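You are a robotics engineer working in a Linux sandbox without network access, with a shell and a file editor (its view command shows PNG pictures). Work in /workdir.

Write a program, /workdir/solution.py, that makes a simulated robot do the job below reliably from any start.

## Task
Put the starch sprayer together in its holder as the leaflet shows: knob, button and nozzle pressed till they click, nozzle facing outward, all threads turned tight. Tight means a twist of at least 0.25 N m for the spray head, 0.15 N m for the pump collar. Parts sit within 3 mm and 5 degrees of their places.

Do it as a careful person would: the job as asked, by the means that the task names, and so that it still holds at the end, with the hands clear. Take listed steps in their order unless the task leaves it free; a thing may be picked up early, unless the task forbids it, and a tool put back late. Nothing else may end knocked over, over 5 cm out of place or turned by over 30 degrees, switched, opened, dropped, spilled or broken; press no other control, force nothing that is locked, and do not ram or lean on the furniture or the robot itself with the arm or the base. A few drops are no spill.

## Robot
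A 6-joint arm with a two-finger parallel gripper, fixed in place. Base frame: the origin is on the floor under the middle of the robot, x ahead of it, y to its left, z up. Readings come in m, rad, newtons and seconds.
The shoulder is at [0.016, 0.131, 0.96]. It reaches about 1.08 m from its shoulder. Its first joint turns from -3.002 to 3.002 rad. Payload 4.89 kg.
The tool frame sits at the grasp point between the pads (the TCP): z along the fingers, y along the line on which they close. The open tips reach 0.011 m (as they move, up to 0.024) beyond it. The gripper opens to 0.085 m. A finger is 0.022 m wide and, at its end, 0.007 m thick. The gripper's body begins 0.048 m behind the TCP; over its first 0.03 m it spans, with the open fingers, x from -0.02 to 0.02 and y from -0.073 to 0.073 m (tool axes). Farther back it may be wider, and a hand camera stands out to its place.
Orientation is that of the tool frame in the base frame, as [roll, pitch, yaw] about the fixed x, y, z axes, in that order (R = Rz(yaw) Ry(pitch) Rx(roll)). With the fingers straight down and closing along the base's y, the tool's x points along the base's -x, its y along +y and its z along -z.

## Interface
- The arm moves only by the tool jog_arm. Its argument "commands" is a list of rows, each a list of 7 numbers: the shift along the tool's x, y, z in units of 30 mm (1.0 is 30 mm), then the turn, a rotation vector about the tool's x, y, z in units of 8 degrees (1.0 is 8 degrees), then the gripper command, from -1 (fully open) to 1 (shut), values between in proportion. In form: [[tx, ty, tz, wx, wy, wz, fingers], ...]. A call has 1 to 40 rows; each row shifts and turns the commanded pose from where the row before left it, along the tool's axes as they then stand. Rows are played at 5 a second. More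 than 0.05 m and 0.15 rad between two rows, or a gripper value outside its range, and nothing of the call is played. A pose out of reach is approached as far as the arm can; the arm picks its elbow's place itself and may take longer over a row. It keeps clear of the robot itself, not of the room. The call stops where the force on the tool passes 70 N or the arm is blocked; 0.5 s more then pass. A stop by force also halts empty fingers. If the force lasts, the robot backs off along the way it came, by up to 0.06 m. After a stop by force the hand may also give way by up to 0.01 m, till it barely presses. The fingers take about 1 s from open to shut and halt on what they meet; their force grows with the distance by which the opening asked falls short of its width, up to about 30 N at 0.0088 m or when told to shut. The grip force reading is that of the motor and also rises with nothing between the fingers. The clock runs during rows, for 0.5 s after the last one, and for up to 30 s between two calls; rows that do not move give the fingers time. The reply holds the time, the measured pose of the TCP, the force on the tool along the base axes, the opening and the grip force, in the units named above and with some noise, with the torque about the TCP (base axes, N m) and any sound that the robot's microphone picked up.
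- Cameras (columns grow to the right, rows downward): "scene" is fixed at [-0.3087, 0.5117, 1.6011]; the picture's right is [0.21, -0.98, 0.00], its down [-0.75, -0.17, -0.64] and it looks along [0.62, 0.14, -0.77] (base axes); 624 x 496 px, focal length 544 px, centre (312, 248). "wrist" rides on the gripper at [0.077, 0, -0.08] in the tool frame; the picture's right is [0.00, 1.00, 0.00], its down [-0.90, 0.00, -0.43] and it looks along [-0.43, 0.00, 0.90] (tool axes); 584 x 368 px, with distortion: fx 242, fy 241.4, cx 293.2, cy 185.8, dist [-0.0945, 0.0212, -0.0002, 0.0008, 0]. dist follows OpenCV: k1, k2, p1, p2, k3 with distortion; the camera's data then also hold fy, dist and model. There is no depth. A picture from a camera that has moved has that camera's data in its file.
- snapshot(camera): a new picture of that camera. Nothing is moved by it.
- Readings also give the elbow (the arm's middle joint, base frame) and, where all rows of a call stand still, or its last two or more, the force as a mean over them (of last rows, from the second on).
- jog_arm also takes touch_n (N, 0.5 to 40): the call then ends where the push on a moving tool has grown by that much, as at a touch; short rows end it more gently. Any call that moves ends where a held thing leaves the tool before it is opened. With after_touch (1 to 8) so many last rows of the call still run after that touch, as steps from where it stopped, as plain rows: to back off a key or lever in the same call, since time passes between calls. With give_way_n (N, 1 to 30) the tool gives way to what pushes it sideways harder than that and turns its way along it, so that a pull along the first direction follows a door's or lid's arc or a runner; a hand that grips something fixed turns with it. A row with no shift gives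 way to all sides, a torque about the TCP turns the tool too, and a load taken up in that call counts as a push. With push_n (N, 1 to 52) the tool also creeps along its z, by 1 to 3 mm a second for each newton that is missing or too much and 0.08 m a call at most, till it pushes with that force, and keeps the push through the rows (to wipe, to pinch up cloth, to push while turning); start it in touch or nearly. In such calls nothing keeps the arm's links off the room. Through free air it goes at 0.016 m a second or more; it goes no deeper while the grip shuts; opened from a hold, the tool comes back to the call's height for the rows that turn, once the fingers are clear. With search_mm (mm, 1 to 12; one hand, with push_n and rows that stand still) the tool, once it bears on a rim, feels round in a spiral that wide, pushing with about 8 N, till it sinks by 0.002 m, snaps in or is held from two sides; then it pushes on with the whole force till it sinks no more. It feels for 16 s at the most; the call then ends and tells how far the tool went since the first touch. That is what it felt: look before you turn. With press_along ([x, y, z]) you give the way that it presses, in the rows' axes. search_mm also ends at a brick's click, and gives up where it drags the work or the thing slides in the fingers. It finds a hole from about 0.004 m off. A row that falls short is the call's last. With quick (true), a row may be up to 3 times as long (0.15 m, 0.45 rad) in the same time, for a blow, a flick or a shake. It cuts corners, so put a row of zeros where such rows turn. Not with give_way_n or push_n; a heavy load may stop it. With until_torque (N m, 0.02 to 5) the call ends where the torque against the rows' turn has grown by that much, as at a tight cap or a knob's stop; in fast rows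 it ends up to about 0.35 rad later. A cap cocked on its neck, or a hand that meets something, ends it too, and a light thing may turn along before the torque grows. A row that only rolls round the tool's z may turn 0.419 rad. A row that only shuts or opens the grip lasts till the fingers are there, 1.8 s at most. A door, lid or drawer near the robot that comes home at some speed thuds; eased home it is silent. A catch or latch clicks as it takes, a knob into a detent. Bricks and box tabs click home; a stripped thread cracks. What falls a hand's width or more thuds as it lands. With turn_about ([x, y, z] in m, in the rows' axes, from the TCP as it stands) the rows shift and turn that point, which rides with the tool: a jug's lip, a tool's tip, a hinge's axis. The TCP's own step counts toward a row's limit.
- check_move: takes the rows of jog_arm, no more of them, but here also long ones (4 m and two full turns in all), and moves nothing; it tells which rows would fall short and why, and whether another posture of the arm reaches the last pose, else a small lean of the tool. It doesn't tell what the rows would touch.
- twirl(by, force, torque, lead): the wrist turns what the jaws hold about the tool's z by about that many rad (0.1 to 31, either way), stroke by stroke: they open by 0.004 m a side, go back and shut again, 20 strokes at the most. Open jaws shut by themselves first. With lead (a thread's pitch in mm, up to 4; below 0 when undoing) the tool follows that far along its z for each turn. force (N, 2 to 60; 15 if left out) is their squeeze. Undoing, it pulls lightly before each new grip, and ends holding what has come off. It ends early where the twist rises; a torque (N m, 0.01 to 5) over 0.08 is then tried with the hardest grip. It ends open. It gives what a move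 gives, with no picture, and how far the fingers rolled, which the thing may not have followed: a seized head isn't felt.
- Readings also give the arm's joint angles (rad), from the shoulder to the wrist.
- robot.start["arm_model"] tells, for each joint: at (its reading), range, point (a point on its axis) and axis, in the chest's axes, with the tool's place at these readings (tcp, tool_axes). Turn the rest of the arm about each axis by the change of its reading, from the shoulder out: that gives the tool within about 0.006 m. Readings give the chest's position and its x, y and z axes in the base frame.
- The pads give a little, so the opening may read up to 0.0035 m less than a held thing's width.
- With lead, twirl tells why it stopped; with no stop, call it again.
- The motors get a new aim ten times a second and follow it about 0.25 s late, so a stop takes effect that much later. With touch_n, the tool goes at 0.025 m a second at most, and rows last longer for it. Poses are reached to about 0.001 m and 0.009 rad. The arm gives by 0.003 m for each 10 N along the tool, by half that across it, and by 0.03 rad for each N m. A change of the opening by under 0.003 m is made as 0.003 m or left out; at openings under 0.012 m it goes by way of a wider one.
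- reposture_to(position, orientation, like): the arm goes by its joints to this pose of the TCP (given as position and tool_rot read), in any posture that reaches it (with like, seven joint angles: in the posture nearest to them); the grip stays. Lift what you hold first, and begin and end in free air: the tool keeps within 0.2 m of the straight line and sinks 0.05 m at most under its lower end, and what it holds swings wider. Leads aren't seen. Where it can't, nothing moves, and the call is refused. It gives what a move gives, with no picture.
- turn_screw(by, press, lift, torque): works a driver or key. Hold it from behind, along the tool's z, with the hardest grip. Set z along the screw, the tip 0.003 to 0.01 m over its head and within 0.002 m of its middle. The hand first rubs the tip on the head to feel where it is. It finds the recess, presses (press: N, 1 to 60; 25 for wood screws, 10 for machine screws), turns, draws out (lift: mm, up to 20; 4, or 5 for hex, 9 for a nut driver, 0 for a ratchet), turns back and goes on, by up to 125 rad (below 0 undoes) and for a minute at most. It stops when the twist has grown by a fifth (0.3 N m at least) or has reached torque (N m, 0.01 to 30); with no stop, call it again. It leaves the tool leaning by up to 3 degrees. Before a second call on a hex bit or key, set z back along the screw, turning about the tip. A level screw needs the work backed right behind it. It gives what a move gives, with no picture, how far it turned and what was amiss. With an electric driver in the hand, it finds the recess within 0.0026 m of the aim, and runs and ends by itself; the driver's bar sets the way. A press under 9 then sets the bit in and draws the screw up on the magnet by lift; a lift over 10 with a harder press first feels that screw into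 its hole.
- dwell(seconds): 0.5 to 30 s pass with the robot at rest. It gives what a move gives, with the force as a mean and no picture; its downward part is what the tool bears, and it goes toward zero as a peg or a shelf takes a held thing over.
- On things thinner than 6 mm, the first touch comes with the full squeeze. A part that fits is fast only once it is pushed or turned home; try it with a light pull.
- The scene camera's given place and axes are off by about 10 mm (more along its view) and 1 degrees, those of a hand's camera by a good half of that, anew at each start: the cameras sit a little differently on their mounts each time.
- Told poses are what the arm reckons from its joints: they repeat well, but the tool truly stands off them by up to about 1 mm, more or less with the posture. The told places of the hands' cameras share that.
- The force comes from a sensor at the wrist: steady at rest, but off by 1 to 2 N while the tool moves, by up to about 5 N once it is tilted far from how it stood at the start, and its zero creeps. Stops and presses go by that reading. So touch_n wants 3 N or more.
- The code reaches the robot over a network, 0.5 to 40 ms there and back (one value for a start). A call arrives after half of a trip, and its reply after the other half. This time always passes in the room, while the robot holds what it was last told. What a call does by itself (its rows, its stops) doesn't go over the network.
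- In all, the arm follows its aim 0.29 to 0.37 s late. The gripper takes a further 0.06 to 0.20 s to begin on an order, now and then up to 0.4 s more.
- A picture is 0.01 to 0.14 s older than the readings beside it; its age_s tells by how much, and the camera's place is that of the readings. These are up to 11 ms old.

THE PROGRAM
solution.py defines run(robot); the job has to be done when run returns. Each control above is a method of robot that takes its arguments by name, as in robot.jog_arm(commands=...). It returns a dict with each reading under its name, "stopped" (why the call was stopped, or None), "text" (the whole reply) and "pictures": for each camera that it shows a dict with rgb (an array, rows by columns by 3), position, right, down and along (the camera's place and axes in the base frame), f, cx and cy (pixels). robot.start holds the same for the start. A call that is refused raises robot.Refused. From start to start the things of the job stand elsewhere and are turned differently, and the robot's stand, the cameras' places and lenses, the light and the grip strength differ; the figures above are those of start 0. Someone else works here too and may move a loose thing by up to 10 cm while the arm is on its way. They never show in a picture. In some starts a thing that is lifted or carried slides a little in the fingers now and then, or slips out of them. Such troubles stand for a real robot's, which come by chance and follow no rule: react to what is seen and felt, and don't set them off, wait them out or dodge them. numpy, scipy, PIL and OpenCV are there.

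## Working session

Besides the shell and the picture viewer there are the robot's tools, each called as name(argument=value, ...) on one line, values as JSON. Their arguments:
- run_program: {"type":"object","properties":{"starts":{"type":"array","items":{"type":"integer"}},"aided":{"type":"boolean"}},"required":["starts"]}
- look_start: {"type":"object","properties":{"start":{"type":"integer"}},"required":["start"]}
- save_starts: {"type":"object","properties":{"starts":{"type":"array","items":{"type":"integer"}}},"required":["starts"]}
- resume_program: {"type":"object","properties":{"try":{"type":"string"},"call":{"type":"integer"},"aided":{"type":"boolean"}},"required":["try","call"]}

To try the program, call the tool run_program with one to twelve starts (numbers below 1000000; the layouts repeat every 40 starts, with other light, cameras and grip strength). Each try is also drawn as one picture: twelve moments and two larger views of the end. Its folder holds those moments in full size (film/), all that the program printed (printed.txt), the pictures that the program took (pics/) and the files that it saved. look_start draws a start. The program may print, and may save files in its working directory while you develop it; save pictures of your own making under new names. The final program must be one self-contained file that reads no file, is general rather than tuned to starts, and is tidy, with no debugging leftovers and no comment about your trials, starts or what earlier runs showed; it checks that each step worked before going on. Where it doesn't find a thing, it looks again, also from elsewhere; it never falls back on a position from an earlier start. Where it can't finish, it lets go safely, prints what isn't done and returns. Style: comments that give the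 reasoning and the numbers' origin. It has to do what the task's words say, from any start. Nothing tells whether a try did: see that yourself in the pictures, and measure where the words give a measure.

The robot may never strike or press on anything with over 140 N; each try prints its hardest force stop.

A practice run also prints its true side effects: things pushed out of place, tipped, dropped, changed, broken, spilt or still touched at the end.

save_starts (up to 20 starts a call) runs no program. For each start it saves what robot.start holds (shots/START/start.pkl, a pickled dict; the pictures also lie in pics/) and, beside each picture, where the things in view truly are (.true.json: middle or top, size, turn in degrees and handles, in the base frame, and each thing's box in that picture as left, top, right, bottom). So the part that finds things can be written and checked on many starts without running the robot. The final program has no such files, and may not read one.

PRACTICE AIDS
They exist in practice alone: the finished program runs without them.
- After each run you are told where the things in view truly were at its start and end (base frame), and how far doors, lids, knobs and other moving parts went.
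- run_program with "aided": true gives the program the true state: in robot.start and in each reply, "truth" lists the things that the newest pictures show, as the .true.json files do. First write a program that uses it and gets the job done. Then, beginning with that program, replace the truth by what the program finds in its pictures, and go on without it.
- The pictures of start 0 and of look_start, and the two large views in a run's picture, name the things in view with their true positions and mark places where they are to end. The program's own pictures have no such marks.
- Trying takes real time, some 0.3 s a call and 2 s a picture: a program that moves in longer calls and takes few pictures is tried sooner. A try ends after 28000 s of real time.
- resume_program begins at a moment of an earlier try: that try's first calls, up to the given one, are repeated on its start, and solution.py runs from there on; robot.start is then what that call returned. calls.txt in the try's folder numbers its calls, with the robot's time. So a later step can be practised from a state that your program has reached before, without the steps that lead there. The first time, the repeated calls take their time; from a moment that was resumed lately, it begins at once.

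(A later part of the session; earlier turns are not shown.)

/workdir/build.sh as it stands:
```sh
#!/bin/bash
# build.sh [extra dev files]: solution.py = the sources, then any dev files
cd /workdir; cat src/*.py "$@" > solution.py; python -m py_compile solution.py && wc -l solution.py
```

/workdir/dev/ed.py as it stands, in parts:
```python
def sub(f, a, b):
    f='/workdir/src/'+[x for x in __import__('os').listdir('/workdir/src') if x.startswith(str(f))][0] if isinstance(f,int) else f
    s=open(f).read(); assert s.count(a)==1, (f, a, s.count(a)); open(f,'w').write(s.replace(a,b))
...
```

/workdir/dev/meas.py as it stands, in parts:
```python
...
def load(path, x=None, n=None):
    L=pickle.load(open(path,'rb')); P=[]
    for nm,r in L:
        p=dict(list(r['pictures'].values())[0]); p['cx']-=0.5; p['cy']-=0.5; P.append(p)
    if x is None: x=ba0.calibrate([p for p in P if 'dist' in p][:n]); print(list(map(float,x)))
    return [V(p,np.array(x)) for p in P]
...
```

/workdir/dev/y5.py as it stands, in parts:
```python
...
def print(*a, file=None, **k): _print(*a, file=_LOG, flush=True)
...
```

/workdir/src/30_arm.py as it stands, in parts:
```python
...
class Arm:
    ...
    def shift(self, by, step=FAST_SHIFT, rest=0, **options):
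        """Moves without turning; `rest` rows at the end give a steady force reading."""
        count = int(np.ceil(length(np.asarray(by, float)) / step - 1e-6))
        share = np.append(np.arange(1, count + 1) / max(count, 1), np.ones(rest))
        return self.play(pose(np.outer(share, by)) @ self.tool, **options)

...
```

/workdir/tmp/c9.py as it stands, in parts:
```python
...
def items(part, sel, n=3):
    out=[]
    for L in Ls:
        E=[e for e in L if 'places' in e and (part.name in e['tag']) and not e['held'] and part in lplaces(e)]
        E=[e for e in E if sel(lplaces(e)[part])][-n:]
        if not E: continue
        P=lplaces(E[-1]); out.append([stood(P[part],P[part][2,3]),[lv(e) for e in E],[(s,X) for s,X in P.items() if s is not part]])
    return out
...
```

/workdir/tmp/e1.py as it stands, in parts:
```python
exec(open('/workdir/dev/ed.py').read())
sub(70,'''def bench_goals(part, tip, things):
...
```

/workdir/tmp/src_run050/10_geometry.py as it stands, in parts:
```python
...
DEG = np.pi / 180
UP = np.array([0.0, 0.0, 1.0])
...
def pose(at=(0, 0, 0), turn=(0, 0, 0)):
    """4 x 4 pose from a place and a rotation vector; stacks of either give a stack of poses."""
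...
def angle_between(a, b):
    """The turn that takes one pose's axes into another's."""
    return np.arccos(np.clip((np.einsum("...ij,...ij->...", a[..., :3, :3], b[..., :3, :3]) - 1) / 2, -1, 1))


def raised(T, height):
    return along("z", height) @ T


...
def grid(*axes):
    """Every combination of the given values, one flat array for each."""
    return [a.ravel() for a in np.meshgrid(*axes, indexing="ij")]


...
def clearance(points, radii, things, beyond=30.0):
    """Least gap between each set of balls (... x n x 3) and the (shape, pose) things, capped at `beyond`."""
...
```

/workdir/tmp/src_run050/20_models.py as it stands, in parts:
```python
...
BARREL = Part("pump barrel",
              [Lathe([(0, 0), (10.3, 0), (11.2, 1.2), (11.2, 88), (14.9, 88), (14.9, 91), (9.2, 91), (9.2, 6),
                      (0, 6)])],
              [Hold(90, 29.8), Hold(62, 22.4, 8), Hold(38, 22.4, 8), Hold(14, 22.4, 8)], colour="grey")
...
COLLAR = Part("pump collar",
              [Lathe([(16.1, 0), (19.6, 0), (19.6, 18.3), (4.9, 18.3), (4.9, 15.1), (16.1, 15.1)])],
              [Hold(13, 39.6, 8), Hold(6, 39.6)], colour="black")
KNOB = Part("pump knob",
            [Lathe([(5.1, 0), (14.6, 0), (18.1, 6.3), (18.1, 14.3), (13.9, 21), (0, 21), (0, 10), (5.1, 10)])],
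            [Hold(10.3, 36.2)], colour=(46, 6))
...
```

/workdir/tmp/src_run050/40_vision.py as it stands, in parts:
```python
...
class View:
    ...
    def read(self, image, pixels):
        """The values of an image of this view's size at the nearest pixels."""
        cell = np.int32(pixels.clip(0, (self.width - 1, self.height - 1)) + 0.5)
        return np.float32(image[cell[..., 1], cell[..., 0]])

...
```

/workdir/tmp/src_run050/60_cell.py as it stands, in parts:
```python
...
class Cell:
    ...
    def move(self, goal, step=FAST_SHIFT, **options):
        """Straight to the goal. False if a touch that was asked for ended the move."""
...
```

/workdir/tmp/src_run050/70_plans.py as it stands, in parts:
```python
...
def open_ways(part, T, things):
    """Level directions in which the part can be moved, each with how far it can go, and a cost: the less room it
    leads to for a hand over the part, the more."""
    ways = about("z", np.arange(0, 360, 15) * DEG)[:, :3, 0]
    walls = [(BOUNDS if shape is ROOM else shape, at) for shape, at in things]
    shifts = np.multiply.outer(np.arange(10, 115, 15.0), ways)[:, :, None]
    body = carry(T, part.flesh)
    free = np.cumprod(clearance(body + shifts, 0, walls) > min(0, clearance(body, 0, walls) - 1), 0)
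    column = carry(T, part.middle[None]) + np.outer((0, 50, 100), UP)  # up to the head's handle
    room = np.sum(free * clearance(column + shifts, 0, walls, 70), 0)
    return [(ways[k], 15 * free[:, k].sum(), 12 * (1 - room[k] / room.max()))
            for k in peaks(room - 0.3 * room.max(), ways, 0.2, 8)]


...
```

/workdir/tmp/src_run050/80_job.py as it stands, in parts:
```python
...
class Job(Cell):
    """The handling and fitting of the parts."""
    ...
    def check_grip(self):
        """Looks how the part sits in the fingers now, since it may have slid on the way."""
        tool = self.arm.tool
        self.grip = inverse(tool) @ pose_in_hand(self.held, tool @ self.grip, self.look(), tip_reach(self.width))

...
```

```bash
cd /workdir && cat tmp/h1.py; python tmp/h1.py 30 "pump barrel" | cut -c1-230 | tail -80
```

```text
import glob,re,sys,collections
S=collections.defaultdict(list)
for f in sorted(glob.glob('runs/0[345]*/dev.txt')):
    if int(f[5:8])<int(sys.argv[1]): continue
    part=None; cur=None
    for l in open(f):
        m=re.search(r'\] pick (\w+ \w+) tilt (\d+)',l)
        if m: part=m.group(1); cur=dict(run=f[5:-8],tilt=m.group(2),feels=[],ok=None,gc='')
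        if cur is None: continue
        if 'grip change' in l: cur['gc']=l.split('grip change')[1].strip()
        m=re.search(r'feel (\d) (\d+)s \[(.*?)\]',l)
        if m: cur['feels'].append((m.group(1),m.group(2),[round(float(x),1) for x in m.group(3).split()]))
        m=re.search(r'lower (True|False)',l)
        if m: cur['ok']=m.group(1); S[part].append(cur); cur=dict(cur,feels=[])
for p,L in S.items():
    print(p,len(L),'needed feel',sum(bool(c['feels']) for c in L),'more than one',sum(len(c['feels'])>1 for c in L),'failed',sum(c['ok']=='False' for c in L))
for c in S[sys.argv[2]]:
    if c['feels']: print(c['run'],c['tilt'],c['ok'],c['feels'],'|',c['gc'][:110])
dip tube 73 needed feel 15 more than one 0 failed 0
sealing ring 72 needed feel 0 more than one 0 failed 0
spray head 78 needed feel 20 more than one 6 failed 6
pump barrel 73 needed feel 41 more than one 6 failed 4
pump plunger 67 needed feel 2 more than one 0 failed 0
pump collar 71 needed feel 45 more than one 13 failed 4
pump knob 65 needed feel 14 more than one 2 failed 2
thumb button 59 needed feel 10 more than one 2 failed 1
spray nozzle 71 needed feel 5 more than one 2 failed 2
030_start283 0 True [('4', '12', [-1.3, -3.5, -71.3])] | [-0.3 -0.1  0. ] [0. 0. 0.] | minus truth [ 0.5 -0.1 -0.4] tilt 0/0 yaw 15/116
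030_start294 0 True [('4', '10', [-1.4, 0.3, -77.1])] | [-0.1 -0.1  0. ] [ 0. -0. -0.] | minus truth [ 0.1  0.2 -0.9] tilt 0/1 yaw -0/81
030_start296 0 True [('4', '13', [-0.6, -2.1, -73.0])] | [-0.6 -0.1 -0. ] [-0.  0.  0.] | minus truth [-1.4 -0.2 -0.5] tilt 0/1 yaw -15/75
030_start301 0 True [('4', '18', [-2.1, 2.1, -60.1])] | [-0.3  0.2  0. ] [-0.  0. -0.] | minus truth [ 1.2 -0.6 -1.8] tilt 0/0 yaw 0/151
030_start307 0 True [('4', '12', [1.2, -0.1, -77.1])] | [ 0.2 -0.3  0. ] [-0. -0.  0.] | minus truth [ 0.2 -0.3 -0.3] tilt 0/0 yaw -15/-160
034_start330 0 True [('4', '17', [0.8, 0.7, -0.6])] | [-0.3  0.2  0.6] [ 0.9 -0.8 -0. ] | minus truth [ 0.3 -0.8 -0.5] tilt 1/0 yaw 0/53
034_start337 0 True [('4', '24', [-3.2, 0.6, -73.2])] | [-0.4 -0.1  0. ] [-0.  0.  0.] | minus truth [-1.  -0.4 -1.4] tilt 0/0 yaw 0/-152
039_start419 0 True [('4', '12', [1.2, 0.5, -76.0])] | [ 0.3  0.1 -0. ] [ 0. -0.  0.]
039_start422 0 False [('4', '17', [0.5, 2.2, -0.8]), ('6', '17', [-5.6, 0.9, 0.9]), ('4', '17', [-0.8, 2.8, -0.1]), ('4', '17', [-1.6, 0.9, 0.4])] | [-0.5  0.2  0.2] [ 0.9 -0.3  0. ]
039_start422 0 False [('4', '17', [-2.6, 0.8, 0.5]), ('6', '17', [-4.7, 4.0, 0.7])] | [-0.6  0.3 -0. ] [-0.  0.  0.]
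039_start424 10 True [('4', '13', [1.2, -2.6, -76.2])] | [0.4 0.1 0. ] [0. 0. 0.]
039_start429 0 True [('4', '12', [1.3, 0.0, -77.3])] | [-0.2 -0.1  0. ] [-0.  0.  0.]
039_start433 0 True [('4', '13', [-2.0, -0.0, -75.3])] | [-0.3  0.1 -0. ] [0. 0. 0.]
040_start501 0 True [('4', '11', [1.1, 0.7, -76.0])] | [0.2 0.1 0. ] [-0. -0.  0.] | minus truth [ 1.5 -0.6 -0.6] tilt 0/1 yaw 0/144
040_start515 0 True [('4', '24', [-3.3, 1.7, -73.8])] | [-0.6  0.  -0. ] [-0.  0.  0.] | minus truth [-0.6 -0.   0.2] tilt 0/0 yaw 0/33
040_start532 10 True [('4', '18', [-0.5, 1.5, -1.2]), ('6', '23', [1.9, -2.1, -57.9])] | [-0.1 -0.   0. ] [ 0. -0. -0.] | minus truth [-0.5  0.7  0.6] tilt 0/0 yaw -15/30
040_start544 10 True [('4', '17', [-2.4, 2.0, -1.3]), ('6', '9', [0.1, 0.4, -75.4])] | [ 0.3 -0.1  0. ] [ 0. -0. -0.] | minus truth [ 0.8 -0.2 -1. ] tilt 0/1 yaw 0/-111
040_start550 0 True [('4', '11', [1.0, -0.2, -75.7])] | [ 0.4  0.  -0. ] [0. 0. 0.] | minus truth [ 0.7  0.  -1. ] tilt 0/1 yaw -0/145
040_start563 0 True [('4', '10', [-0.6, 0.9, -72.7])] | [-0.1  0.2  0. ] [ 0.  0. -0.] | minus truth [-0.9  0.4 -0.2] tilt 0/0 yaw 15/116
041_start579 0 False [('4', '17', [1.4, 0.2, -1.2]), ('6', '18', [-4.5, 3.0, -0.5]), ('4', '17', [1.2, -0.5, -0.3]), ('4', '17', [1.2, 0.6, -0.6])] | [-0.1  0.1  0. ] [ 0. -0. -0.] | minus truth [ 0.6  0.1 -0.6] tilt 0/1 yaw -15/-
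041_start579 0 False [('4', '17', [-1.6, 0.8, 0.0]), ('6', '17', [-4.4, 0.9, 0.1]), ('4', '17', [-1.2, -0.1, -0.3]), ('4', '17', [-2.3, 1.3, -0.4])] | [-0.7  0.  -0. ] [0. 0. 0.] | minus truth [ 1.6  2.2 -3. ] tilt 0/4 yaw -15/-15
041_start602 0 True [('4', '15', [2.2, 1.4, -74.1])] | [-0.8 -0.1 -1.8] [ 0.1  0.3 -0. ] | minus truth [-0.1  0.2 -1.1] tilt 1/0 yaw -0/-56
041_start617 0 True [('4', '10', [-0.7, 0.1, -75.0])] | [0.3 0.  0. ] [0. 0. 0.] | minus truth [ 0.4 -0.1 -1. ] tilt 0/0 yaw 0/-152
041_start625 0 True [('4', '11', [-0.8, 1.6, -76.0])] | [-0.1  0.1 -0. ] [ 0. -0.  0.] | minus truth [ 0.8  1.  -1.2] tilt 0/0 yaw -0/-166
041_start640 10 True [('4', '10', [-0.2, -0.1, -77.0])] | [-0.3 -0.2 -0. ] [-0.  0.  0.] | minus truth [-1.3  1.2  0. ] tilt 0/1 yaw -0/106
044_start732 10 True [('4', '19', [2.7, 3.1, -66.9])] | [-0.1 -0.   0. ] [0. 0. 0.] | minus truth [0.3 0.5 0.3] tilt 0/1 yaw -15/30
044_start735 0 True [('4', '19', [1.7, 2.8, -64.3])] | [-0.3 -0.5  0. ] [-0. -0. -0.] | minus truth [ 0.5 -0.7 -1.3] tilt 0/0 yaw -15/-91
045_start726 0 True [('4', '13', [-1.4, -2.1, -72.3])] | [ 0.  -0.1  0. ] [ 0. -0.  0.] | minus truth [-0.9  0.2 -0.8] tilt 0/1 yaw -30/8
045_start738 0 True [('4', '18', [-3.9, 0.9, -67.1])] | [-0.6 -0.1  0. ] [0. 0. 0.] | minus truth [-1.4  0.6  0.9] tilt 0/1 yaw -15/33
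046_start720 10 True [('4', '10', [-0.5, -2.1, -74.9])] | [-0.1  0.1  0. ] [ 0.  0. -0.] | minus truth [-0.7  0.  -0.5] tilt 0/0 yaw 0/106
046_start729 0 True [('4', '11', [-1.8, -0.2, -76.7])] | [ 0.2  0.  -0. ] [ 0.  0. -0.] | minus truth [-0.5 -0.5  0.1] tilt 0/1 yaw -0/-53
046_start733 0 True [('4', '10', [0.8, 0.8, -76.4])] | [-0.7  0.2 -0. ] [ 0.  0. -0.] | minus truth [ 0.1 -0.2 -0.8] tilt 0/0 yaw -15/33
047_start646 0 True [('4', '11', [1.0, -2.5, -73.7])] | [-0.2  0.4 -0.2] [ 0.7 -0.2  0. ] | minus truth [0.5 0.2 0.5] tilt 1/1 yaw -30/8
047_start653 0 True [('4', '15', [1.3, 2.6, -61.1])] | [ 0.8  0.1 -0. ] [ 0. -0.  0.] | minus truth [ 0.5  0.9 -0. ] tilt 0/1 yaw -15/33
047_start729 0 True [('4', '16', [2.2, -1.0, -76.0])] | [-0.2  0.  -0. ] [-0.  0. -0.] | minus truth [-0.3 -0.4 -0.6] tilt 0/0 yaw -0/-53
047_start735 0 True [('4', '17', [0.5, 0.6, -0.6])] | [0.3 0.1 0. ] [ 0. -0. -0.] | minus truth [ 0.3  0.7 -0.1] tilt 0/1 yaw -15/-91
048_start650 0 True [('4', '12', [1.1, 1.9, -42.5])] | [0.1 0.2 0. ] [-0.  0.  0.] | minus truth [ 0.3 -0.7  0.1] tilt 0/0 yaw 0/53
048_start657 0 True [('4', '15', [2.8, -1.2, -76.4])] | [-0.6  0.4 -0. ] [0. 0. 0.] | minus truth [-0.5  0.8 -0. ] tilt 0/0 yaw 30/-122
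048_start738 0 True [('4', '12', [1.1, -2.6, -76.1])] | [-1. -0. -0.] [0. 0. 0.] | minus truth [-0.6  0.3  0.7] tilt 0/1 yaw -15/33
052_start773 0 True [('4', '23', [3.6, -2.1, -70.6])] | [ 0.1 -0.2 -0. ] [0. 0. 0.] | minus truth [-0.1 -0.  -1.4] tilt 0/1 yaw -15/33
052_start775 0 True [('4', '10', [-0.9, -1.3, -75.8])] | [-0.3 -0.3 -0. ] [-0.  0.  0.] | minus truth [-0.3 -1.3  0.8] tilt 0/0 yaw -15/-90
```

```bash
cd /workdir && grep -n "def pose_in_hand" -A42 src/50*; cat dev/y1.py | head -80; cat dev/t5.py; cat runs/050_start775/printed.txt; ls runs/050_start775
```

```text
153:def pose_in_hand(part, expected, view, tips):
154-    """The held part's pose: it may have slid along the pads, and a long one may have swung between them."""
155-    pivot = view.tool @ along("z", tips - 5)
156-
157-    def likeliest(*ranges):
158-        x, z, swing = grid(*ranges)
159-        poses = pivot @ pose(np.column_stack([x, 0 * x, z])) @ about("y", swing * DEG) @ inverse(pivot) @ expected
160-        return poses[np.argmax(likeness(part, poses, [view]))]
161-
162-    # Each try has a start, its freedom and the doubt against it. Across the pads, which are 22 mm wide, a part
163-    # can slide 14 mm at most and still be held.
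164-    spin = 0.01 if part.round else 2
165-    level, free = (1, 0.3, 0.01, 0.01, 0.01, spin), (2, 0.3, 2, 1, 4, spin)
166-    tries = [(expected, level, 0), (likeliest(np.arange(-14, 14.1, 0.5), [0], [0]), level, 0.5), (expected, free, 1.3)]
167-    if part.high[2] > 40:
168-        tries += [(likeliest(np.arange(-12, 13, 2), np.arange(0, 11, 2), swings), free, 1.5)
169-                  for swings in ([0], np.r_[-12:13:3, -90:91:7.5])]
170-    found = []
171-    for T, slack, doubt in tries:
172-        T = fit(part, T, [view], [], slack, (3, 2, 1.5, 1, 1, 0.7), view.tool)
173-        share, count = edge_support(part, T, [view], [])
174-        # One picture tells depth and swing poorly. A change must explain it better than chance would, and
175-        # chance goes with the root of the number of edge points in sight.
176-        found.append((share - doubt / np.sqrt(count + 1), T))
177-    return best(found)[1]
178-
179-
180-def white_balance(views):
181-    """Gains that make the grey table read 128 in each channel."""
182-    table = np.column_stack(grid(np.arange(-250, 280, 15.0), np.arange(-380, 180, 15.0), [0]))
183-    things = [(FIXTURE, HERE), (BOTTLE, HERE)]
184-    return 128 / np.median(np.vstack([v.read(v.rgb, v.project(table[v.sees(table, things)])) for v in views]), 0)
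185-
186-
187-def find_nearby(shape, views, xs, ys, turns, step):
188-    """Of all these places and turns on the bench, the one at which the shape best matches the views."""
189-    x, y, turn = grid(xs, ys, turns * DEG)
190-    poses = pose(np.column_stack([x, y, 0 * x]), np.outer(turn, UP))
191-    return poses[np.argmax(in_batches(lambda some: sum(rough_match(shape, some, view, step) for view in views), poses))]
192-
193-
194-def find_leaflet(views, things):
195-    """The leaflet leans somewhere at the back of the bench, and the hand has to keep off it."""
_LOG = open('dev.txt', 'w')
def _v(T): return ' '.join('%.1f' % x for x in np.r_[T[:3, 3], Rotation.from_matrix(T[:3, :3]).as_rotvec() / DEG])
def dlog(job, *a): print('[%d %.0fs cpu%.0f]' % (job.robot.n, job.robot.last.get('time_s', 0), _tm.process_time()), *a, file=_LOG, flush=True)
def _truth(job, part):
    for e in job.robot.log[::-1][:3]:
        t = {t['name']: t for t in e['truth'] or []}.get(part if isinstance(part, str) else part.name)
        if t and 'tilt' in t:
            c = carry(inverse(job.arm.bench), 1000 * np.array([t['centre']]))[0]
            return c, t
    return None, None
def _vs(job, part, T):
    c, t = _truth(job, part)
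    if c is None: return ''
    mid = part.middle + (dict([(HEAD, -5.5), (NOZZLE, 4.5)]).get(part, 0) - part.middle[0], 0, 0)
    return '| minus truth %s tilt %.0f/%s yaw %.0f/%.0f' % ((carry(T, mid[None])[0] - c).round(1), lean(T) / DEG, t['tilt'], heading(T) / DEG, wrap(t['yaw'] * DEG - heading(job.arm.bench)) / DEG)
def _wrap(cls, name, before=None, after=None):
    f = getattr(cls, name)
    def g(self, *a, **k):
        old = self.robot.tag; self.robot.tag = name + ' ' + ' '.join(getattr(getattr(x, 'part', x), 'name', '') for x in a[:1]) if name not in ('push',) else old
        if before: before(self, *a)
        try: r = f(self, *a, **k)
        except Trouble as t: dlog(self, name, 'TROUBLE', t); raise
        except Exception as t:
            import traceback; traceback.print_exc(file=_LOG); _LOG.flush(); print('CRASH in', name, repr(t)); raise
        finally: self.robot.tag = old
        if after: after(self, r, *a)
        return r
    setattr(cls, name, g)
_wrap(Cell, 'find_the_bench', None, lambda j, r: dlog(j, 'bench', _v(j.arm.bench)))
_wrap(Cell, 'calibrate', None, lambda j, r: dlog(j, 'calibrated', _v(j.arm.bench), 'mount', _v(j.mount), 'leaflet', _v(j.places[LEAFLET]), 'gain', j.gain.round(2)))
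_wrap(Cell, 'take_stock', None, lambda j, r, *a: dlog(j, 'stock', len(j.views), *['%s:%s' % (p.name.split()[1], ('%.0f,%.0f,%.0f/%.0f' % (*j.places[p][:3, 3], lean(j.places[p]) / DEG)) if p in j.places else 'LOST') for p in j.loose() if p in j.unsure or p not in j.places or not j.done and j.robot.n < 45]))
_wrap(Cell, 'track_bottle', None, lambda j, r, *a: dlog(j, '  bottle', _v(j.places[BOTTLE]), 'true', np.round(_truth(j, 'starch bottle')[0] if _truth(j, 'starch bottle')[1] else 0, 1), *(['head', _v(j.places[HEAD])] if HEAD in j.done else [])))
_wrap(Cell, 'inspect', None, lambda j, r, p: dlog(j, 'inspect', p.name, _v(j.places[p]), 'q %.2f' % j.quality(p, j.places[p], j.views[-2:]), _vs(j, p, j.places[p])))
_wrap(Job, 'pick', lambda j, p, g, *a: dlog(j, 'pick', p.name, 'tilt %.0f cost %.1f open %.0f w %.0f' % (lean(j.places[p] @ g.tool @ DOWN) / DEG, g.cost, g.opening, g.width)), lambda j, r, p, g, *a: dlog(j, '  held', '%.1f' % j.width))
def _b(j): j._g = j.grip
_wrap(Job, 'check_grip', _b, lambda j, r: dlog(j, '  grip change', (carry(j.grip, j.held.middle[None]) - carry(j._g, j.held.middle[None]))[0].round(1), (Rotation.from_matrix((j.grip @ inverse(j._g))[:3, :3]).as_rotvec() / DEG).round(1), _vs(j, j.held, j.arm.tool @ j.grip)))
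_wrap(Job, 'approach', None, lambda j, r, g, s, *a: dlog(j, '  approach', r, (j.arm.tool[:3, 3] - g[:3, 3]).round(1), 'F', j.arm.force.round(1), *(['part', (j.arm.tool @ j.grip)[:3, 3].round(1)] if j.held else [])))
_wrap(Job, 'push', None, lambda j, r, *a: dlog(j, '  push %.0f' % r, j.arm.clicks, 'F', j.arm.force.round(1), *(['part', (j.arm.tool @ j.grip)[:3, 3].round(1)] if j.held else [])))
_wrap(Job, 'lower', None, lambda j, r, *a: dlog(j, '  lower', r, 'part', (j.arm.tool @ j.grip)[:3, 3].round(1)))
_fe = Arm.feel
def _feel(s, r):
    z = s.tool[:3, 3]; t = s.robot.last['time_s']; _fe(s, r); print('   feel %d %.0fs' % (r, s.robot.last['time_s'] - t), (s.tool[:3, 3] - z).round(1), s.stopped[17:70], file=_LOG, flush=True)
Arm.feel = _feel
for _n in ('aim_nozzle', 'insert', 'screw', 'press', 'restage', 'put_down', 'recover', 'draw_out', 'make_room', 'finish'): _wrap(Job, _n, lambda j, *a, _n=_n: dlog(j, _n), None)
_tw = Arm.twirl
def _twirl(s, **k):
    _tw(s, **k); print('   twirl', s.stopped, s.robot.last.get('fingers rolled'), s.robot.last.get('strokes'), s.robot.last.get('heard'), np.round(s.robot.last['wrist_torque'], 2), file=_LOG, flush=True)
Arm.twirl = _twirl
_look = Cell.look
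def _look2(s):
    v = _look(s); s.robot.log[-1].update(camera=v.camera, tool=v.tool, gain=s.gain, places={getattr(k, 'name', n): T for n, (k, T) in enumerate(s.places.items())}, held=s.held and s.held.name, grip=s.grip); return v
Cell.look = _look2
_run = run
def run(robot):
    robot = Spy(robot)
    try: _run(robot)
    except _Cut: print('CUT at 1900 calls')
    except Exception as e:
        import traceback; traceback.print_exc(file=_LOG); _LOG.flush(); print('CRASH', repr(e))
    finally: robot.save(); print('cpu %.0f s, %d calls, %d pictures' % (_tm.process_time(), robot.n, len(robot.log)))
_ow = Cell.open_wide
def _open_wide(s):
    n = s.robot.n; _ow(s)
    if s.robot.n > n + 1: dlog(s, 'open_wide went home')
Cell.open_wide = _open_wide
# stop after the barrel
_fp5 = Job.fit_part
def _fit5(j, step):
    if step.part is PLUNGER: raise _Cut
    return _fp5(j, step)
Job.fit_part = _fit5
the dip tube is fitted
the sealing ring is fitted
the spray head is fitted
the pump barrel sticks 13 mm over its seat
the pump barrel is not where it was thought to be
moving the pump barrel to a free spot
the pump barrel is fitted
the pump plunger is fitted
the pump collar is fitted
the pump knob is fitted
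the thumb button is fitted
the spray nozzle is fitted
the sprayer is put together
calls.txt
film
film.png
pics
printed.txt
solution.py
```

```bash
cd /workdir && cat dev/spy.py | head -60; cat dev/ed.py; python - <<'E'
import pickle,glob
f=glob.glob('runs/052_start775/*.pkl')
print(f)
E
ls runs/052_start775; cat tmp/c1.py
```

```text
# ======================= development harness (not part of the final program)
import pickle as _pk, time as _tm
class _Cut(BaseException): pass
class Spy:
    def __init__(s, robot):
        s._r = robot; s.start = robot.start; s.Refused = robot.Refused; s.last = robot.start; s.n = 0; s.log = []; s.tag = ''; s.calls = []
        s.keep(robot.start, 'start')
    def keep(s, r, tag):
        for cam, p in r.get('pictures', {}).items():
            s.log.append(dict(n=s.n, cam=cam, tag=tag, pic={k: v for k, v in p.items() if k != 'rgb'}, truth=r.get('truth'),
                              position=s.last['position'], tool_rot=s.last['tool_rot'], opening=s.last['opening']))
    def save(s):
        _pk.dump(s.log, open('log.pkl', 'wb')); _pk.dump(s.calls, open('calls.pkl', 'wb'))
    def __getattr__(s, name):
        f = getattr(s._r, name)
        def call(**kw):
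            if s.n > 1900: raise _Cut
            r = f(**kw); s.n += 1
            if 'position' in r: s.last = r
            s.calls.append((s.n, name, s.tag, {k: (v if k != 'commands' else len(v)) for k, v in kw.items()}, {k: v for k, v in r.items() if k not in ('pictures', 'text')}))
            s.keep(r, s.tag)
            return r
        return call
def true_things(r): return {t['name']: t for t in r.get('truth') or []}
def true_bench(r):
    pl = true_things(r)['pump plunger']; T = pose(np.array(pl['centre']) * 1000, (0, 0, pl['yaw'] * DEG)) @ pose((150, -120, 0)); T[2, 3] = 740
    return T
def true_places(r, bench):
    out = {}
    for part in PARTS:
        t = true_things(r).get(part.name)
        if t and t['tilt'] < 3:
            T = inverse(bench) @ pose(np.array(t['centre']) * 1000, (0, 0, t['yaw'] * DEG))
            out[part] = T @ pose((dict([(HEAD, 5.5), (NOZZLE, -4.5)]).get(part, 0), 0, -part.middle[2]))
    return out
def sub(f, a, b):
    f='/workdir/src/'+[x for x in __import__('os').listdir('/workdir/src') if x.startswith(str(f))][0] if isinstance(f,int) else f
    s=open(f).read(); assert s.count(a)==1, (f, a, s.count(a)); open(f,'w').write(s.replace(a,b))
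def cut(f, start, end, new):
    f='/workdir/src/'+[x for x in __import__('os').listdir('/workdir/src') if x.startswith(str(f))][0] if isinstance(f,int) else f
    s=open(f).read(); assert s.count(start)==1,(start,s.count(start)); a=s.index(start); b=s.index(end,a+1) if end else len(s); open(f,'w').write(s[:a]+new+s[b:])
['runs/052_start775/calls.pkl', 'runs/052_start775/log.pkl']
calls.pkl
calls.txt
dev.txt
film
film.png
log.pkl
pics
printed.txt
solution.py
import sys
exec(open('/workdir/dev/off.py').read())
run,a,b=sys.argv[1],int(sys.argv[2]),int(sys.argv[3])
C=pickle.load(open(f'runs/{run}/calls.pkl','rb')); L=pickle.load(open(f'runs/{run}/log.pkl','rb')); e=[e for e in L if 'places' in e][-1]
e['told']=pose(1000*np.array(e['position']),Rotation.from_euler('xyz',e['tool_rot']).as_rotvec()); B=inverse(lbench(e))
for n,name,tag,kw,r in C:
    if a<=n<=b and 'position' in r:
        T=B@pose(1000*np.array(r['position']),Rotation.from_euler('xyz',r['tool_rot']).as_rotvec())
        print(n,'%.1f'%r['time_s'],name,tag[:18],{k:v for k,v in kw.items() if k!='press_along'},T[:3,3].round(1),'hd %.0f tilt %.0f'%(heading(T)/DEG,lean(T@DOWN)/DEG),'op %.1f'%(1000*r['opening']),np.round(r['wrist_force'],1),r.get('heard') or '',(r['stopped'] or '')[:110])
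```

```bash
cd /workdir && python - <<'E'
import pickle,numpy as np
C=pickle.load(open('runs/052_start775/calls.pkl','rb'))
k=[i for i,c in enumerate(C) if 'search_mm' in c[3]]
print(k)
for i in k[:3]:
  print(C[i][2])
i=[i for i in k if 'barrel' in C[i][2] or 'insert' in C[i][2]][0]
for c in C[i-6:i+2]:
    print(c[0],c[1],c[2],c[3],{k:v for k,v in c[4].items() if k in('time_s','position','wrist_force','wrist_torque','mean force','stopped') or 'mean' in k})
print(C[i][4].keys())
E
```

```text
[227]
lower pump barrel
222 snapshot check_grip  {'camera': 'wrist'} {'stopped': None}
223 jog_arm insert pump barrel {'commands': 1} {'stopped': None, 'time_s': 401.2, 'position': [0.1449, 0.6596, 1.017], 'wrist_force': [-1.6, -0.4, -0.9], 'wrist_torque': [0.05, -0.23, 0.0]}
224 jog_arm insert pump barrel {'commands': 3} {'stopped': None, 'time_s': 402.5, 'position': [0.1449, 0.6597, 1.017], 'wrist_force': [-1.1, -0.3, -0.7], 'mean force': [-1.47, -0.34, -0.95], 'wrist_torque': [0.04, -0.15, 0.0]}
225 jog_arm lower pump barrel {'commands': 5} {'stopped': None, 'time_s': 404.2, 'position': [0.1453, 0.659, 1.004], 'wrist_force': [-0.6, -0.1, -0.7], 'wrist_torque': [0.01, -0.08, 0.01]}
226 jog_arm lower pump barrel {'commands': 1} {'stopped': None, 'time_s': 405.1, 'position': [0.1453, 0.66, 1.0049], 'wrist_force': [-0.7, -0.2, -0.3], 'wrist_torque': [0.01, -0.09, 0.0]}
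227 jog_arm approach  {'commands': 18, 'touch_n': 4} {'stopped': "stopped in row 12: the force on the tool changed by as much as was asked; the commanded pose now lies on the row's line, as far along as the tool got", 'time_s': 408.0, 'position': [0.1453, 0.6603, 0.9969], 'wrist_force': [-1.1, -0.2, 0.1], 'wrist_torque': [0.03, -0.15, 0.0]}
228 jog_arm lower pump barrel {'commands': 3, 'push_n': 5, 'search_mm': 4, 'press_along': [0.0019999986666669523, -0.007592565454139898, 0.9999691760025196]} {'stopped': None, 'time_s': 418.1, 'position': [0.1444, 0.659, 0.9211], 'wrist_force': [-0.9, 0.9, -0.5], 'mean force': [-1.07, -0.12, 0.4], 'wrist_torque': [-0.06, -0.17, 0.01]}
229 jog_arm lower pump barrel {'commands': 1} {'stopped': None, 'time_s': 419.0, 'position': [0.1444, 0.659, 0.925], 'wrist_force': [-0.9, -0.3, -0.5], 'wrist_torque': [0.06, -0.16, 0.0]}
dict_keys(['stopped', 'time_s', 'position', 'tool_rot', 'wrist_force', 'mean force', 'wrist_torque', 'opening', 'grip_force', 'joint angles', 'elbow', "joints allow a turn about the tool's z of", 'the tool went since the first touch', 'chest position', 'chest axes', 'truth'])
```

```bash
cd /workdir && cat > dev/t6.py <<'E'
# poke map for the barrel and the collar
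_lo6 = Job.lower
_seen6 = set()
def _lower6(j, step, aim, end, short, zero):
    arm = j.arm
    if step.part in (BARREL, COLLAR) and step.part not in _seen6:
        _seen6.add(step.part)
        rng = np.random.default_rng(1)
        for k in range(36):
            r, a = 2.4 * np.sqrt(rng.uniform()) * (k > 2), rng.uniform(0, 2 * np.pi)
            d = np.array([r * np.cos(a), r * np.sin(a), 0])
            A = pose(d) @ aim
            top = short if step.part is BARREL else short - 15
            j.move(raised(A, top + 3), 3); j.move(raised(A, top + 3), 3)
            p0 = (arm.tool - aim)[:3, 3]
            ok = j.move(raised(A, top - 6), 1, touch_n=4)
            p = (arm.tool - aim)[:3, 3]
            R = aim[:3, :3].T
            print('POKE', step.part.name.split()[1], k, int(ok), *(R @ d)[:2].round(2), *(R @ p0)[:2].round(2), *(R @ (p * (1, 1, 0)))[:2].round(2), round(p[2] - top, 1), '%.1f' % (angle_between(arm.tool, aim) / DEG), file=_LOG, flush=True)
            arm.shift(UP * (top + 3 - p[2]), step=3)
        j.move(raised(aim, short + 15), 5)
        j.check_grip()
    return _lo6(j, step, aim, end, short, zero)
Job.lower = _lower6
_fp5 = Job.fit_part
def _fit5(j, step):
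    if step.part is KNOB: raise _Cut
    return _fp5(j, step)
Job.fit_part = _fit5
E
python - <<'E'
exec(open('/workdir/dev/ed.py').read())
sub(70,'''    room = np.sum(free * clearance(column + shifts, 0, walls, 70), 0)
    return''','''    room = np.sum(free * clearance(column + shifts, 0, walls, 70), 0)
    return''')
E
./build.sh dev/spy.py dev/y1.py dev/t6.py
```

```text
2237 solution.py
```

run_program(starts=[773,775,579,422], aided=true)

```text
start 773: the program ran to its end; ended at 1090 s after 633 calls; force stops 0; side effects: none; picture: runs/053_start773/film.png
truly, at the start (base frame, m): dip tube middle [0.443, 0.425, 0.791], turned -127.0 degrees; sealing ring middle [0.702, 0.196, 0.756], turned -46.0 degrees; pump barrel middle [0.58, 0.513, 0.785], turned 3.0 degrees; pump plunger middle [0.654, 0.52, 0.8], turned -45.0 degrees; spray head middle [0.72, 0.408, 0.765], turned 135.0 degrees; pump collar middle [0.86, 0.304, 0.749], turned -16.0 degrees; pump knob middle [0.569, 0.152, 0.75], turned 120.0 degrees; thumb button middle [0.772, 0.197, 0.749], turned -126.0 degrees; spray nozzle middle [0.569, 0.255, 0.75], turned 155.0 degrees; brown lead middle [0.405, 0.589, 0.743]; yellow lead middle [0.317, 0.678, 0.743]; brown plug middle [0.481, 0.616, 0.746], turned -45.0 degrees; blue plug middle [0.527, 0.57, 0.746], turned -45.0 degrees; brown plug middle [0.433, 0.664, 0.746], turned -45.0 degrees
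truly, at the end (base frame, m): pump plunger middle [0.676, 0.328, 0.864], turned -60.0 degrees; spray head middle [0.671, 0.333, 0.867], turned -43.0 degrees; pump collar middle [0.675, 0.329, 0.889], turned -29.0 degrees; starch bottle middle [0.675, 0.329, 0.803], turned -43.0 degrees; leaflet middle [0.886, 0.509, 0.873], turned -46.0 degrees; blue plug middle [0.527, 0.57, 0.746], turned -45.0 degrees; brown plug middle [0.481, 0.616, 0.746], turned -45.0 degrees
the dip tube is fitted
the sealing ring is fitted
the spray head is fitted
the pump barrel is fitted
the pump plunger is fitted
the pump collar is fitted
CUT at 1900 calls
cpu 47 s, 633 calls, 56 pictures

start 775: the program ran to its end; ended at 1145 s after 663 calls; force stops 0; side effects: none; picture: runs/053_start775/film.png
truly, at the start (base frame, m): dip tube middle [0.093, 0.532, 0.791], turned 170.0 degrees; sealing ring middle [0.255, 0.575, 0.756], turned 0.0 degrees; pump barrel middle [-0.007, 0.49, 0.785], turned -76.0 degrees; pump plunger middle [-0.005, 0.78, 0.8], turned 0.0 degrees; spray head middle [0.28, 0.732, 0.765], turned -41.0 degrees; pump collar middle [0.266, 0.467, 0.749], turned -42.0 degrees; pump knob middle [0.323, 0.63, 0.75], turned -8.0 degrees; thumb button middle [0.052, 0.604, 0.749], turned -8.0 degrees; spray nozzle middle [0.11, 0.784, 0.75], turned -18.0 degrees; starch bottle middle [0.145, 0.66, 0.803], turned 0.0 degrees
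truly, at the end (base frame, m): pump plunger middle [0.145, 0.66, 0.864], turned -21.0 degrees; spray head middle [0.14, 0.66, 0.867], turned -1.0 degrees; pump collar middle [0.145, 0.66, 0.889], turned -47.0 degrees; pump knob middle [0.323, 0.63, 0.75], turned -8.0 degrees; thumb button middle [0.052, 0.604, 0.749], turned -8.0 degrees; spray nozzle middle [0.11, 0.784, 0.75], turned -18.0 degrees; starch bottle middle [0.145, 0.66, 0.803], turned 0.0 degrees; leaflet middle [0.135, 0.944, 0.873], turned -5.0 degrees; blue plug middle [-0.13, 0.726, 0.746], turned 0.0 degrees; brown plug middle [-0.196, 0.726, 0.746], turned 0.0 degrees; brown lead middle [-0.23, 0.653, 0.743]
the dip tube is fitted
the sealing ring lies on the rim
the sealing ring is fitted
the spray head is fitted
the pump barrel is fitted
the pump plunger is fitted
the pump collar is fitted
CUT at 1900 calls
cpu 48 s, 663 calls, 58 pictures

start 579: the program ran to its end; ended at 1064 s after 641 calls; force stops 0; side effects: none; picture: runs/053_start579/film.png
truly, at the start (base frame, m): dip tube middle [0.204, 0.661, 0.791], turned -136.0 degrees; sealing ring middle [0.405, 0.625, 0.756], turned 0.0 degrees; pump barrel middle [0.102, 0.844, 0.785], turned -131.0 degrees; pump plunger middle [0.145, 0.83, 0.8], turned 0.0 degrees; spray head middle [0.443, 0.806, 0.765], turned 7.0 degrees; pump collar middle [0.465, 0.708, 0.749], turned 89.0 degrees; pump knob middle [0.329, 0.568, 0.75], turned 178.0 degrees; thumb button middle [0.392, 0.709, 0.749], turned 5.0 degrees; spray nozzle middle [0.216, 0.818, 0.75], turned 76.0 degrees; yellow lead middle [-0.205, 0.704, 0.743]; brown lead middle [-0.08, 0.703, 0.743]; yellow plug middle [-0.171, 0.776, 0.746], turned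 0.0 degrees; brown plug middle [-0.114, 0.776, 0.746], turned 0.0 degrees; yellow plug middle [-0.239, 0.776, 0.746], turned 0.0 degrees; brown plug middle [-0.046, 0.776, 0.746], turned 0.0 degrees
truly, at the end (base frame, m): pump plunger middle [0.295, 0.71, 0.864], turned -14.0 degrees; spray head middle [0.289, 0.71, 0.867], turned 1.0 degrees; pump collar middle [0.295, 0.71, 0.889], turned 87.0 degrees; pump knob middle [0.329, 0.568, 0.75], turned 178.0 degrees; thumb button middle [0.392, 0.709, 0.749], turned 5.0 degrees; spray nozzle middle [0.216, 0.818, 0.75], turned 76.0 degrees; starch bottle middle [0.295, 0.71, 0.803], turned 2.0 degrees; leaflet middle [0.337, 1.0, 0.873], turned 4.0 degrees; blue plug middle [0.02, 0.776, 0.746], turned 0.0 degrees
the dip tube is fitted
the sealing ring is fitted
the spray head is fitted
the pump barrel is fitted
the pump plunger is fitted
the pump collar is fitted
CUT at 1900 calls
cpu 49 s, 641 calls, 56 pictures

start 422: the program ran to its end; ended at 1148 s after 579 calls; force stops 0; side effects: none; picture: runs/053_start422/film.png
truly, at the start (base frame, m): dip tube middle [0.523, 0.443, 0.791], turned 158.0 degrees; sealing ring middle [0.622, 0.262, 0.756], turned -45.0 degrees; pump barrel middle [0.469, 0.571, 0.785], turned -30.0 degrees; pump plunger middle [0.583, 0.59, 0.8], turned -45.0 degrees; spray head middle [0.796, 0.319, 0.765], turned 98.0 degrees; pump collar middle [0.528, 0.308, 0.749], turned -50.0 degrees; pump knob middle [0.726, 0.453, 0.75], turned 168.0 degrees; thumb button middle [0.659, 0.329, 0.749], turned -133.0 degrees; spray nozzle middle [0.668, 0.473, 0.75], turned -39.0 degrees; brown lead middle [0.335, 0.66, 0.743]; blue plug middle [0.457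, 0.64, 0.746], turned -45.0 degrees; brown plug middle [0.41, 0.687, 0.746], turned -45.0 degrees; brown plug middle [0.362, 0.735, 0.746], turned -45.0 degrees; yellow lead middle [0.246, 0.749, 0.743]; starch bottle middle [0.605, 0.4, 0.803], turned -45.0 degrees; yellow plug middle [0.322, 0.775, 0.746], turned -45.0 degrees
truly, at the end (base frame, m): pump barrel middle [0.604, 0.4, 0.85], turned -47.0 degrees; pump plunger middle [0.608, 0.4, 0.892], turned -81.0 degrees; spray head middle [0.601, 0.404, 0.867], turned -45.0 degrees; pump collar middle [0.528, 0.308, 0.749], turned -50.0 degrees; pump knob middle [0.726, 0.453, 0.75], turned 168.0 degrees; thumb button middle [0.659, 0.329, 0.749], turned -133.0 degrees; spray nozzle middle [0.668, 0.473, 0.75], turned -39.0 degrees; starch bottle middle [0.604, 0.4, 0.803], turned -45.0 degrees; blue plug middle [0.457, 0.64, 0.746], turned -45.0 degrees; leaflet middle [0.816, 0.612, 0.873], turned -46.0 degrees; brown plug middle [0.41, 0.687, 0.746], turned -45.0 degrees; brown lead middle [0.335, 0.66, 0.743]
the dip tube is fitted
the sealing ring is fitted
the spray head is fitted
the pump barrel is fitted
the pump plunger sticks 29 mm over its seat
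the pump plunger is nowhere to be seen
the pump plunger is nowhere to be seen
the pump plunger could not be fitted
not done: pump plunger, pump collar, pump knob, thumb button, spray nozzle
cpu 133 s, 579 calls, 84 pictures
```

```bash
cd /workdir && grep -v POKE runs/053_start422/dev.txt | sed -n '/pick pump plunger/,$p' | cut -c1-220 | head -40; grep -h POKE runs/053_start*/dev.txt | wc -l
cat > tmp/p1.py <<'E'
import glob,numpy as np,matplotlib
matplotlib.use('Agg'); import matplotlib.pyplot as plt
fs=sorted(glob.glob('runs/053_*/dev.txt')); fig,ax=plt.subplots(2,4,figsize=(13,6.5))
for i,f in enumerate(fs):
  for r,p in enumerate(('barrel','collar')):
    R=np.array([[float(x) for x in l.split()[2:]] for l in open(f) if l.startswith('POKE '+p)])
    if not len(R): continue
    ok=R[:,1]>0
    a=ax[r,i]; a.scatter(*R[ok][:,6:8].T,c='g'); a.scatter(*R[~ok][:,6:8].T,c='r',marker='x'); a.set_xlim(-3.5,3.5);a.set_ylim(-3.5,3.5); a.grid(); a.set_title(f[5:-8]+' '+p)
    for x in R[~ok]: a.text(x[6],x[7],'%d:%.1f'%(x[0],x[8]),fontsize=6)
    print(f,p,'scatter',(R[:,6:8]-R[:,2:4]).std(0).round(2),(R[:,6:8]-R[:,2:4]).mean(0).round(2),'pre',(R[:,4:6]-R[:,2:4]).std(0).round(2),'tilt',R[:,9].mean())
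plt.tight_layout(); plt.savefig('tmp/p.png')
E
python tmp/p1.py
```

```text
[408 714s cpu40] pick pump plunger tilt 0 cost 1.1 open 27 w 9
[416 728s cpu41]   approach True [ 0.2 -0.3  0.6] F [-0.4  1.  -0.4]
[419 732s cpu41]   held 8.8
[419 732s cpu41] insert
[422 737s cpu42]   grip change [ 3.6  0.2 -0.3] [-1.1 -3.7  0. ] | minus truth [-2.8  1.9 -0.4] tilt 4/0 yaw -15/-16
[430 758s cpu42]   approach False [-0.4  0.1 28.5] F [0.5 0.9 1. ] part [-0.2 -1.4 98.2]
   feel 4 17s [-2.3  1.1 -0.1] 
[435 779s cpu42]   approach False [ 0.7  0.1 28.1] F [0.1 0.8 0.7] part [ 1.  -1.3 97.8]
   feel 6 17s [-3.8 -3.3  1.2] 
[440 802s cpu42]   approach False [-0.   0.3 28.4] F [-0.1  0.7  0.5] part [-0.2 -1.  98.1]
   feel 4 17s [-0.8  2.9 -0.3] 
[445 824s cpu42]   approach False [ 0.   0.4 28.2] F [-0.4  1.3  0.2] part [ 0.6 -1.3 97.9]
   feel 4 17s [-1.1  2.6 -0.2] 
[447 842s cpu42]   lower False part [-0.4  1.  99.5]
[449 844s cpu42] insert TROUBLE the pump plunger sticks 29 mm over its seat
[449 844s cpu42] recover
[468 870s cpu48] stock 6 plunger:LOST
[526 1005s cpu86] stock 18 plunger:LOST
[526 1005s cpu86] inspect TROUBLE the pump plunger is nowhere to be seen
[526 1005s cpu86] recover
[578 1133s cpu133] stock 18 plunger:LOST
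[578 1133s cpu133] inspect TROUBLE the pump plunger is nowhere to be seen
[578 1133s cpu133] finish
252Traceback (most recent call last):
  File "/workdir/tmp/p1.py", line 1, in <module>
    import glob,numpy as np,matplotlib
ModuleNotFoundError: No module named 'matplotlib'
```

```bash
cd /workdir && cat tmp/v1.py; python - <<'E'
import pickle
L=pickle.load(open('runs/053_start422/log.pkl','rb'))
for i,e in enumerate(L):
    if 400<e['n']<470: print(i,e['n'],e['tag'],[ (t['name'],t.get('tilt')) for t in e['truth'] or [] if 'plunger' in t['name'] or 'barrel' in t['name']])
E
ls runs/053_start422/pics | head -5; ls runs/053_start422/film
```

```text
import sys,glob,cv2,numpy as np,os
run,a,b=sys.argv[1],int(sys.argv[2]),int(sys.argv[3])
F=[f for f in sorted(glob.glob(f'runs/{run}/pics/*_wrist.png')) if a<=int(os.path.basename(f).split('_')[0])<=b]
I=[cv2.putText(cv2.resize(cv2.imread(f),(292,184),interpolation=cv2.INTER_AREA),os.path.basename(f)[:3],(3,14),0,.5,(0,255,0),1) for f in F]
while len(I)%5: I.append(I[0]*0)
cv2.imwrite('tmp/v.png',np.vstack([np.hstack(I[k:k+5]) for k in range(0,len(I),5)]))
41 403 inspect pump plunger [('pump barrel', 0), ('pump plunger', 0)]
42 408 inspect pump plunger [('pump barrel', 0), ('pump plunger', 0)]
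43 414 pick pump plunger [('pump barrel', 0), ('pump plunger', 0)]
44 422 check_grip  [('pump barrel', 0), ('pump plunger', 0)]
45 453 take_stock  [('pump barrel', 0), ('pump plunger', 4)]
46 456 take_stock  [('pump barrel', 0), ('pump plunger', 4)]
47 459 take_stock  [('pump barrel', 0), ('pump plunger', 4)]
48 462 take_stock  [('pump barrel', 0), ('pump plunger', 4)]
49 465 take_stock  [('pump barrel', 0), ('pump plunger', 4)]
50 468 take_stock  [('pump barrel', 0), ('pump plunger', 4)]
000_scene.json
000_scene.png
000_wrist.json
000_wrist.png
006_wrist.json
00_0s.png
01_42s.png
02_78s.png
03_118s.png
04_169s.png
05_238s.png
06_297s.png
07_475s.png
08_667s.png
09_886s.png
10_986s.png
11_1148s.png
```

```bash
cd /workdir && ls runs/053_start422/pics/*wrist.png | sed -n 41,52p; python - <<'E'
import cv2,glob,numpy as np
F=sorted(glob.glob('runs/053_start422/pics/*wrist.png'))
I=[cv2.imread(F[k]) for k in (43,44,45,46)]
cv2.imwrite('tmp/v.png',np.vstack([np.hstack(I[:2]),np.hstack(I[2:])]))
E
```

```text
runs/053_start422/pics/448_wrist.png
runs/053_start422/pics/453_wrist.png
runs/053_start422/pics/459_wrist.png
runs/053_start422/pics/467_wrist.png
runs/053_start422/pics/501_wrist.png
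runs/053_start422/pics/504_wrist.png
runs/053_start422/pics/507_wrist.png
runs/053_start422/pics/510_wrist.png
runs/053_start422/pics/513_wrist.png
runs/053_start422/pics/516_wrist.png
runs/053_start422/pics/522_wrist.png
runs/053_start422/pics/526_wrist.png
```

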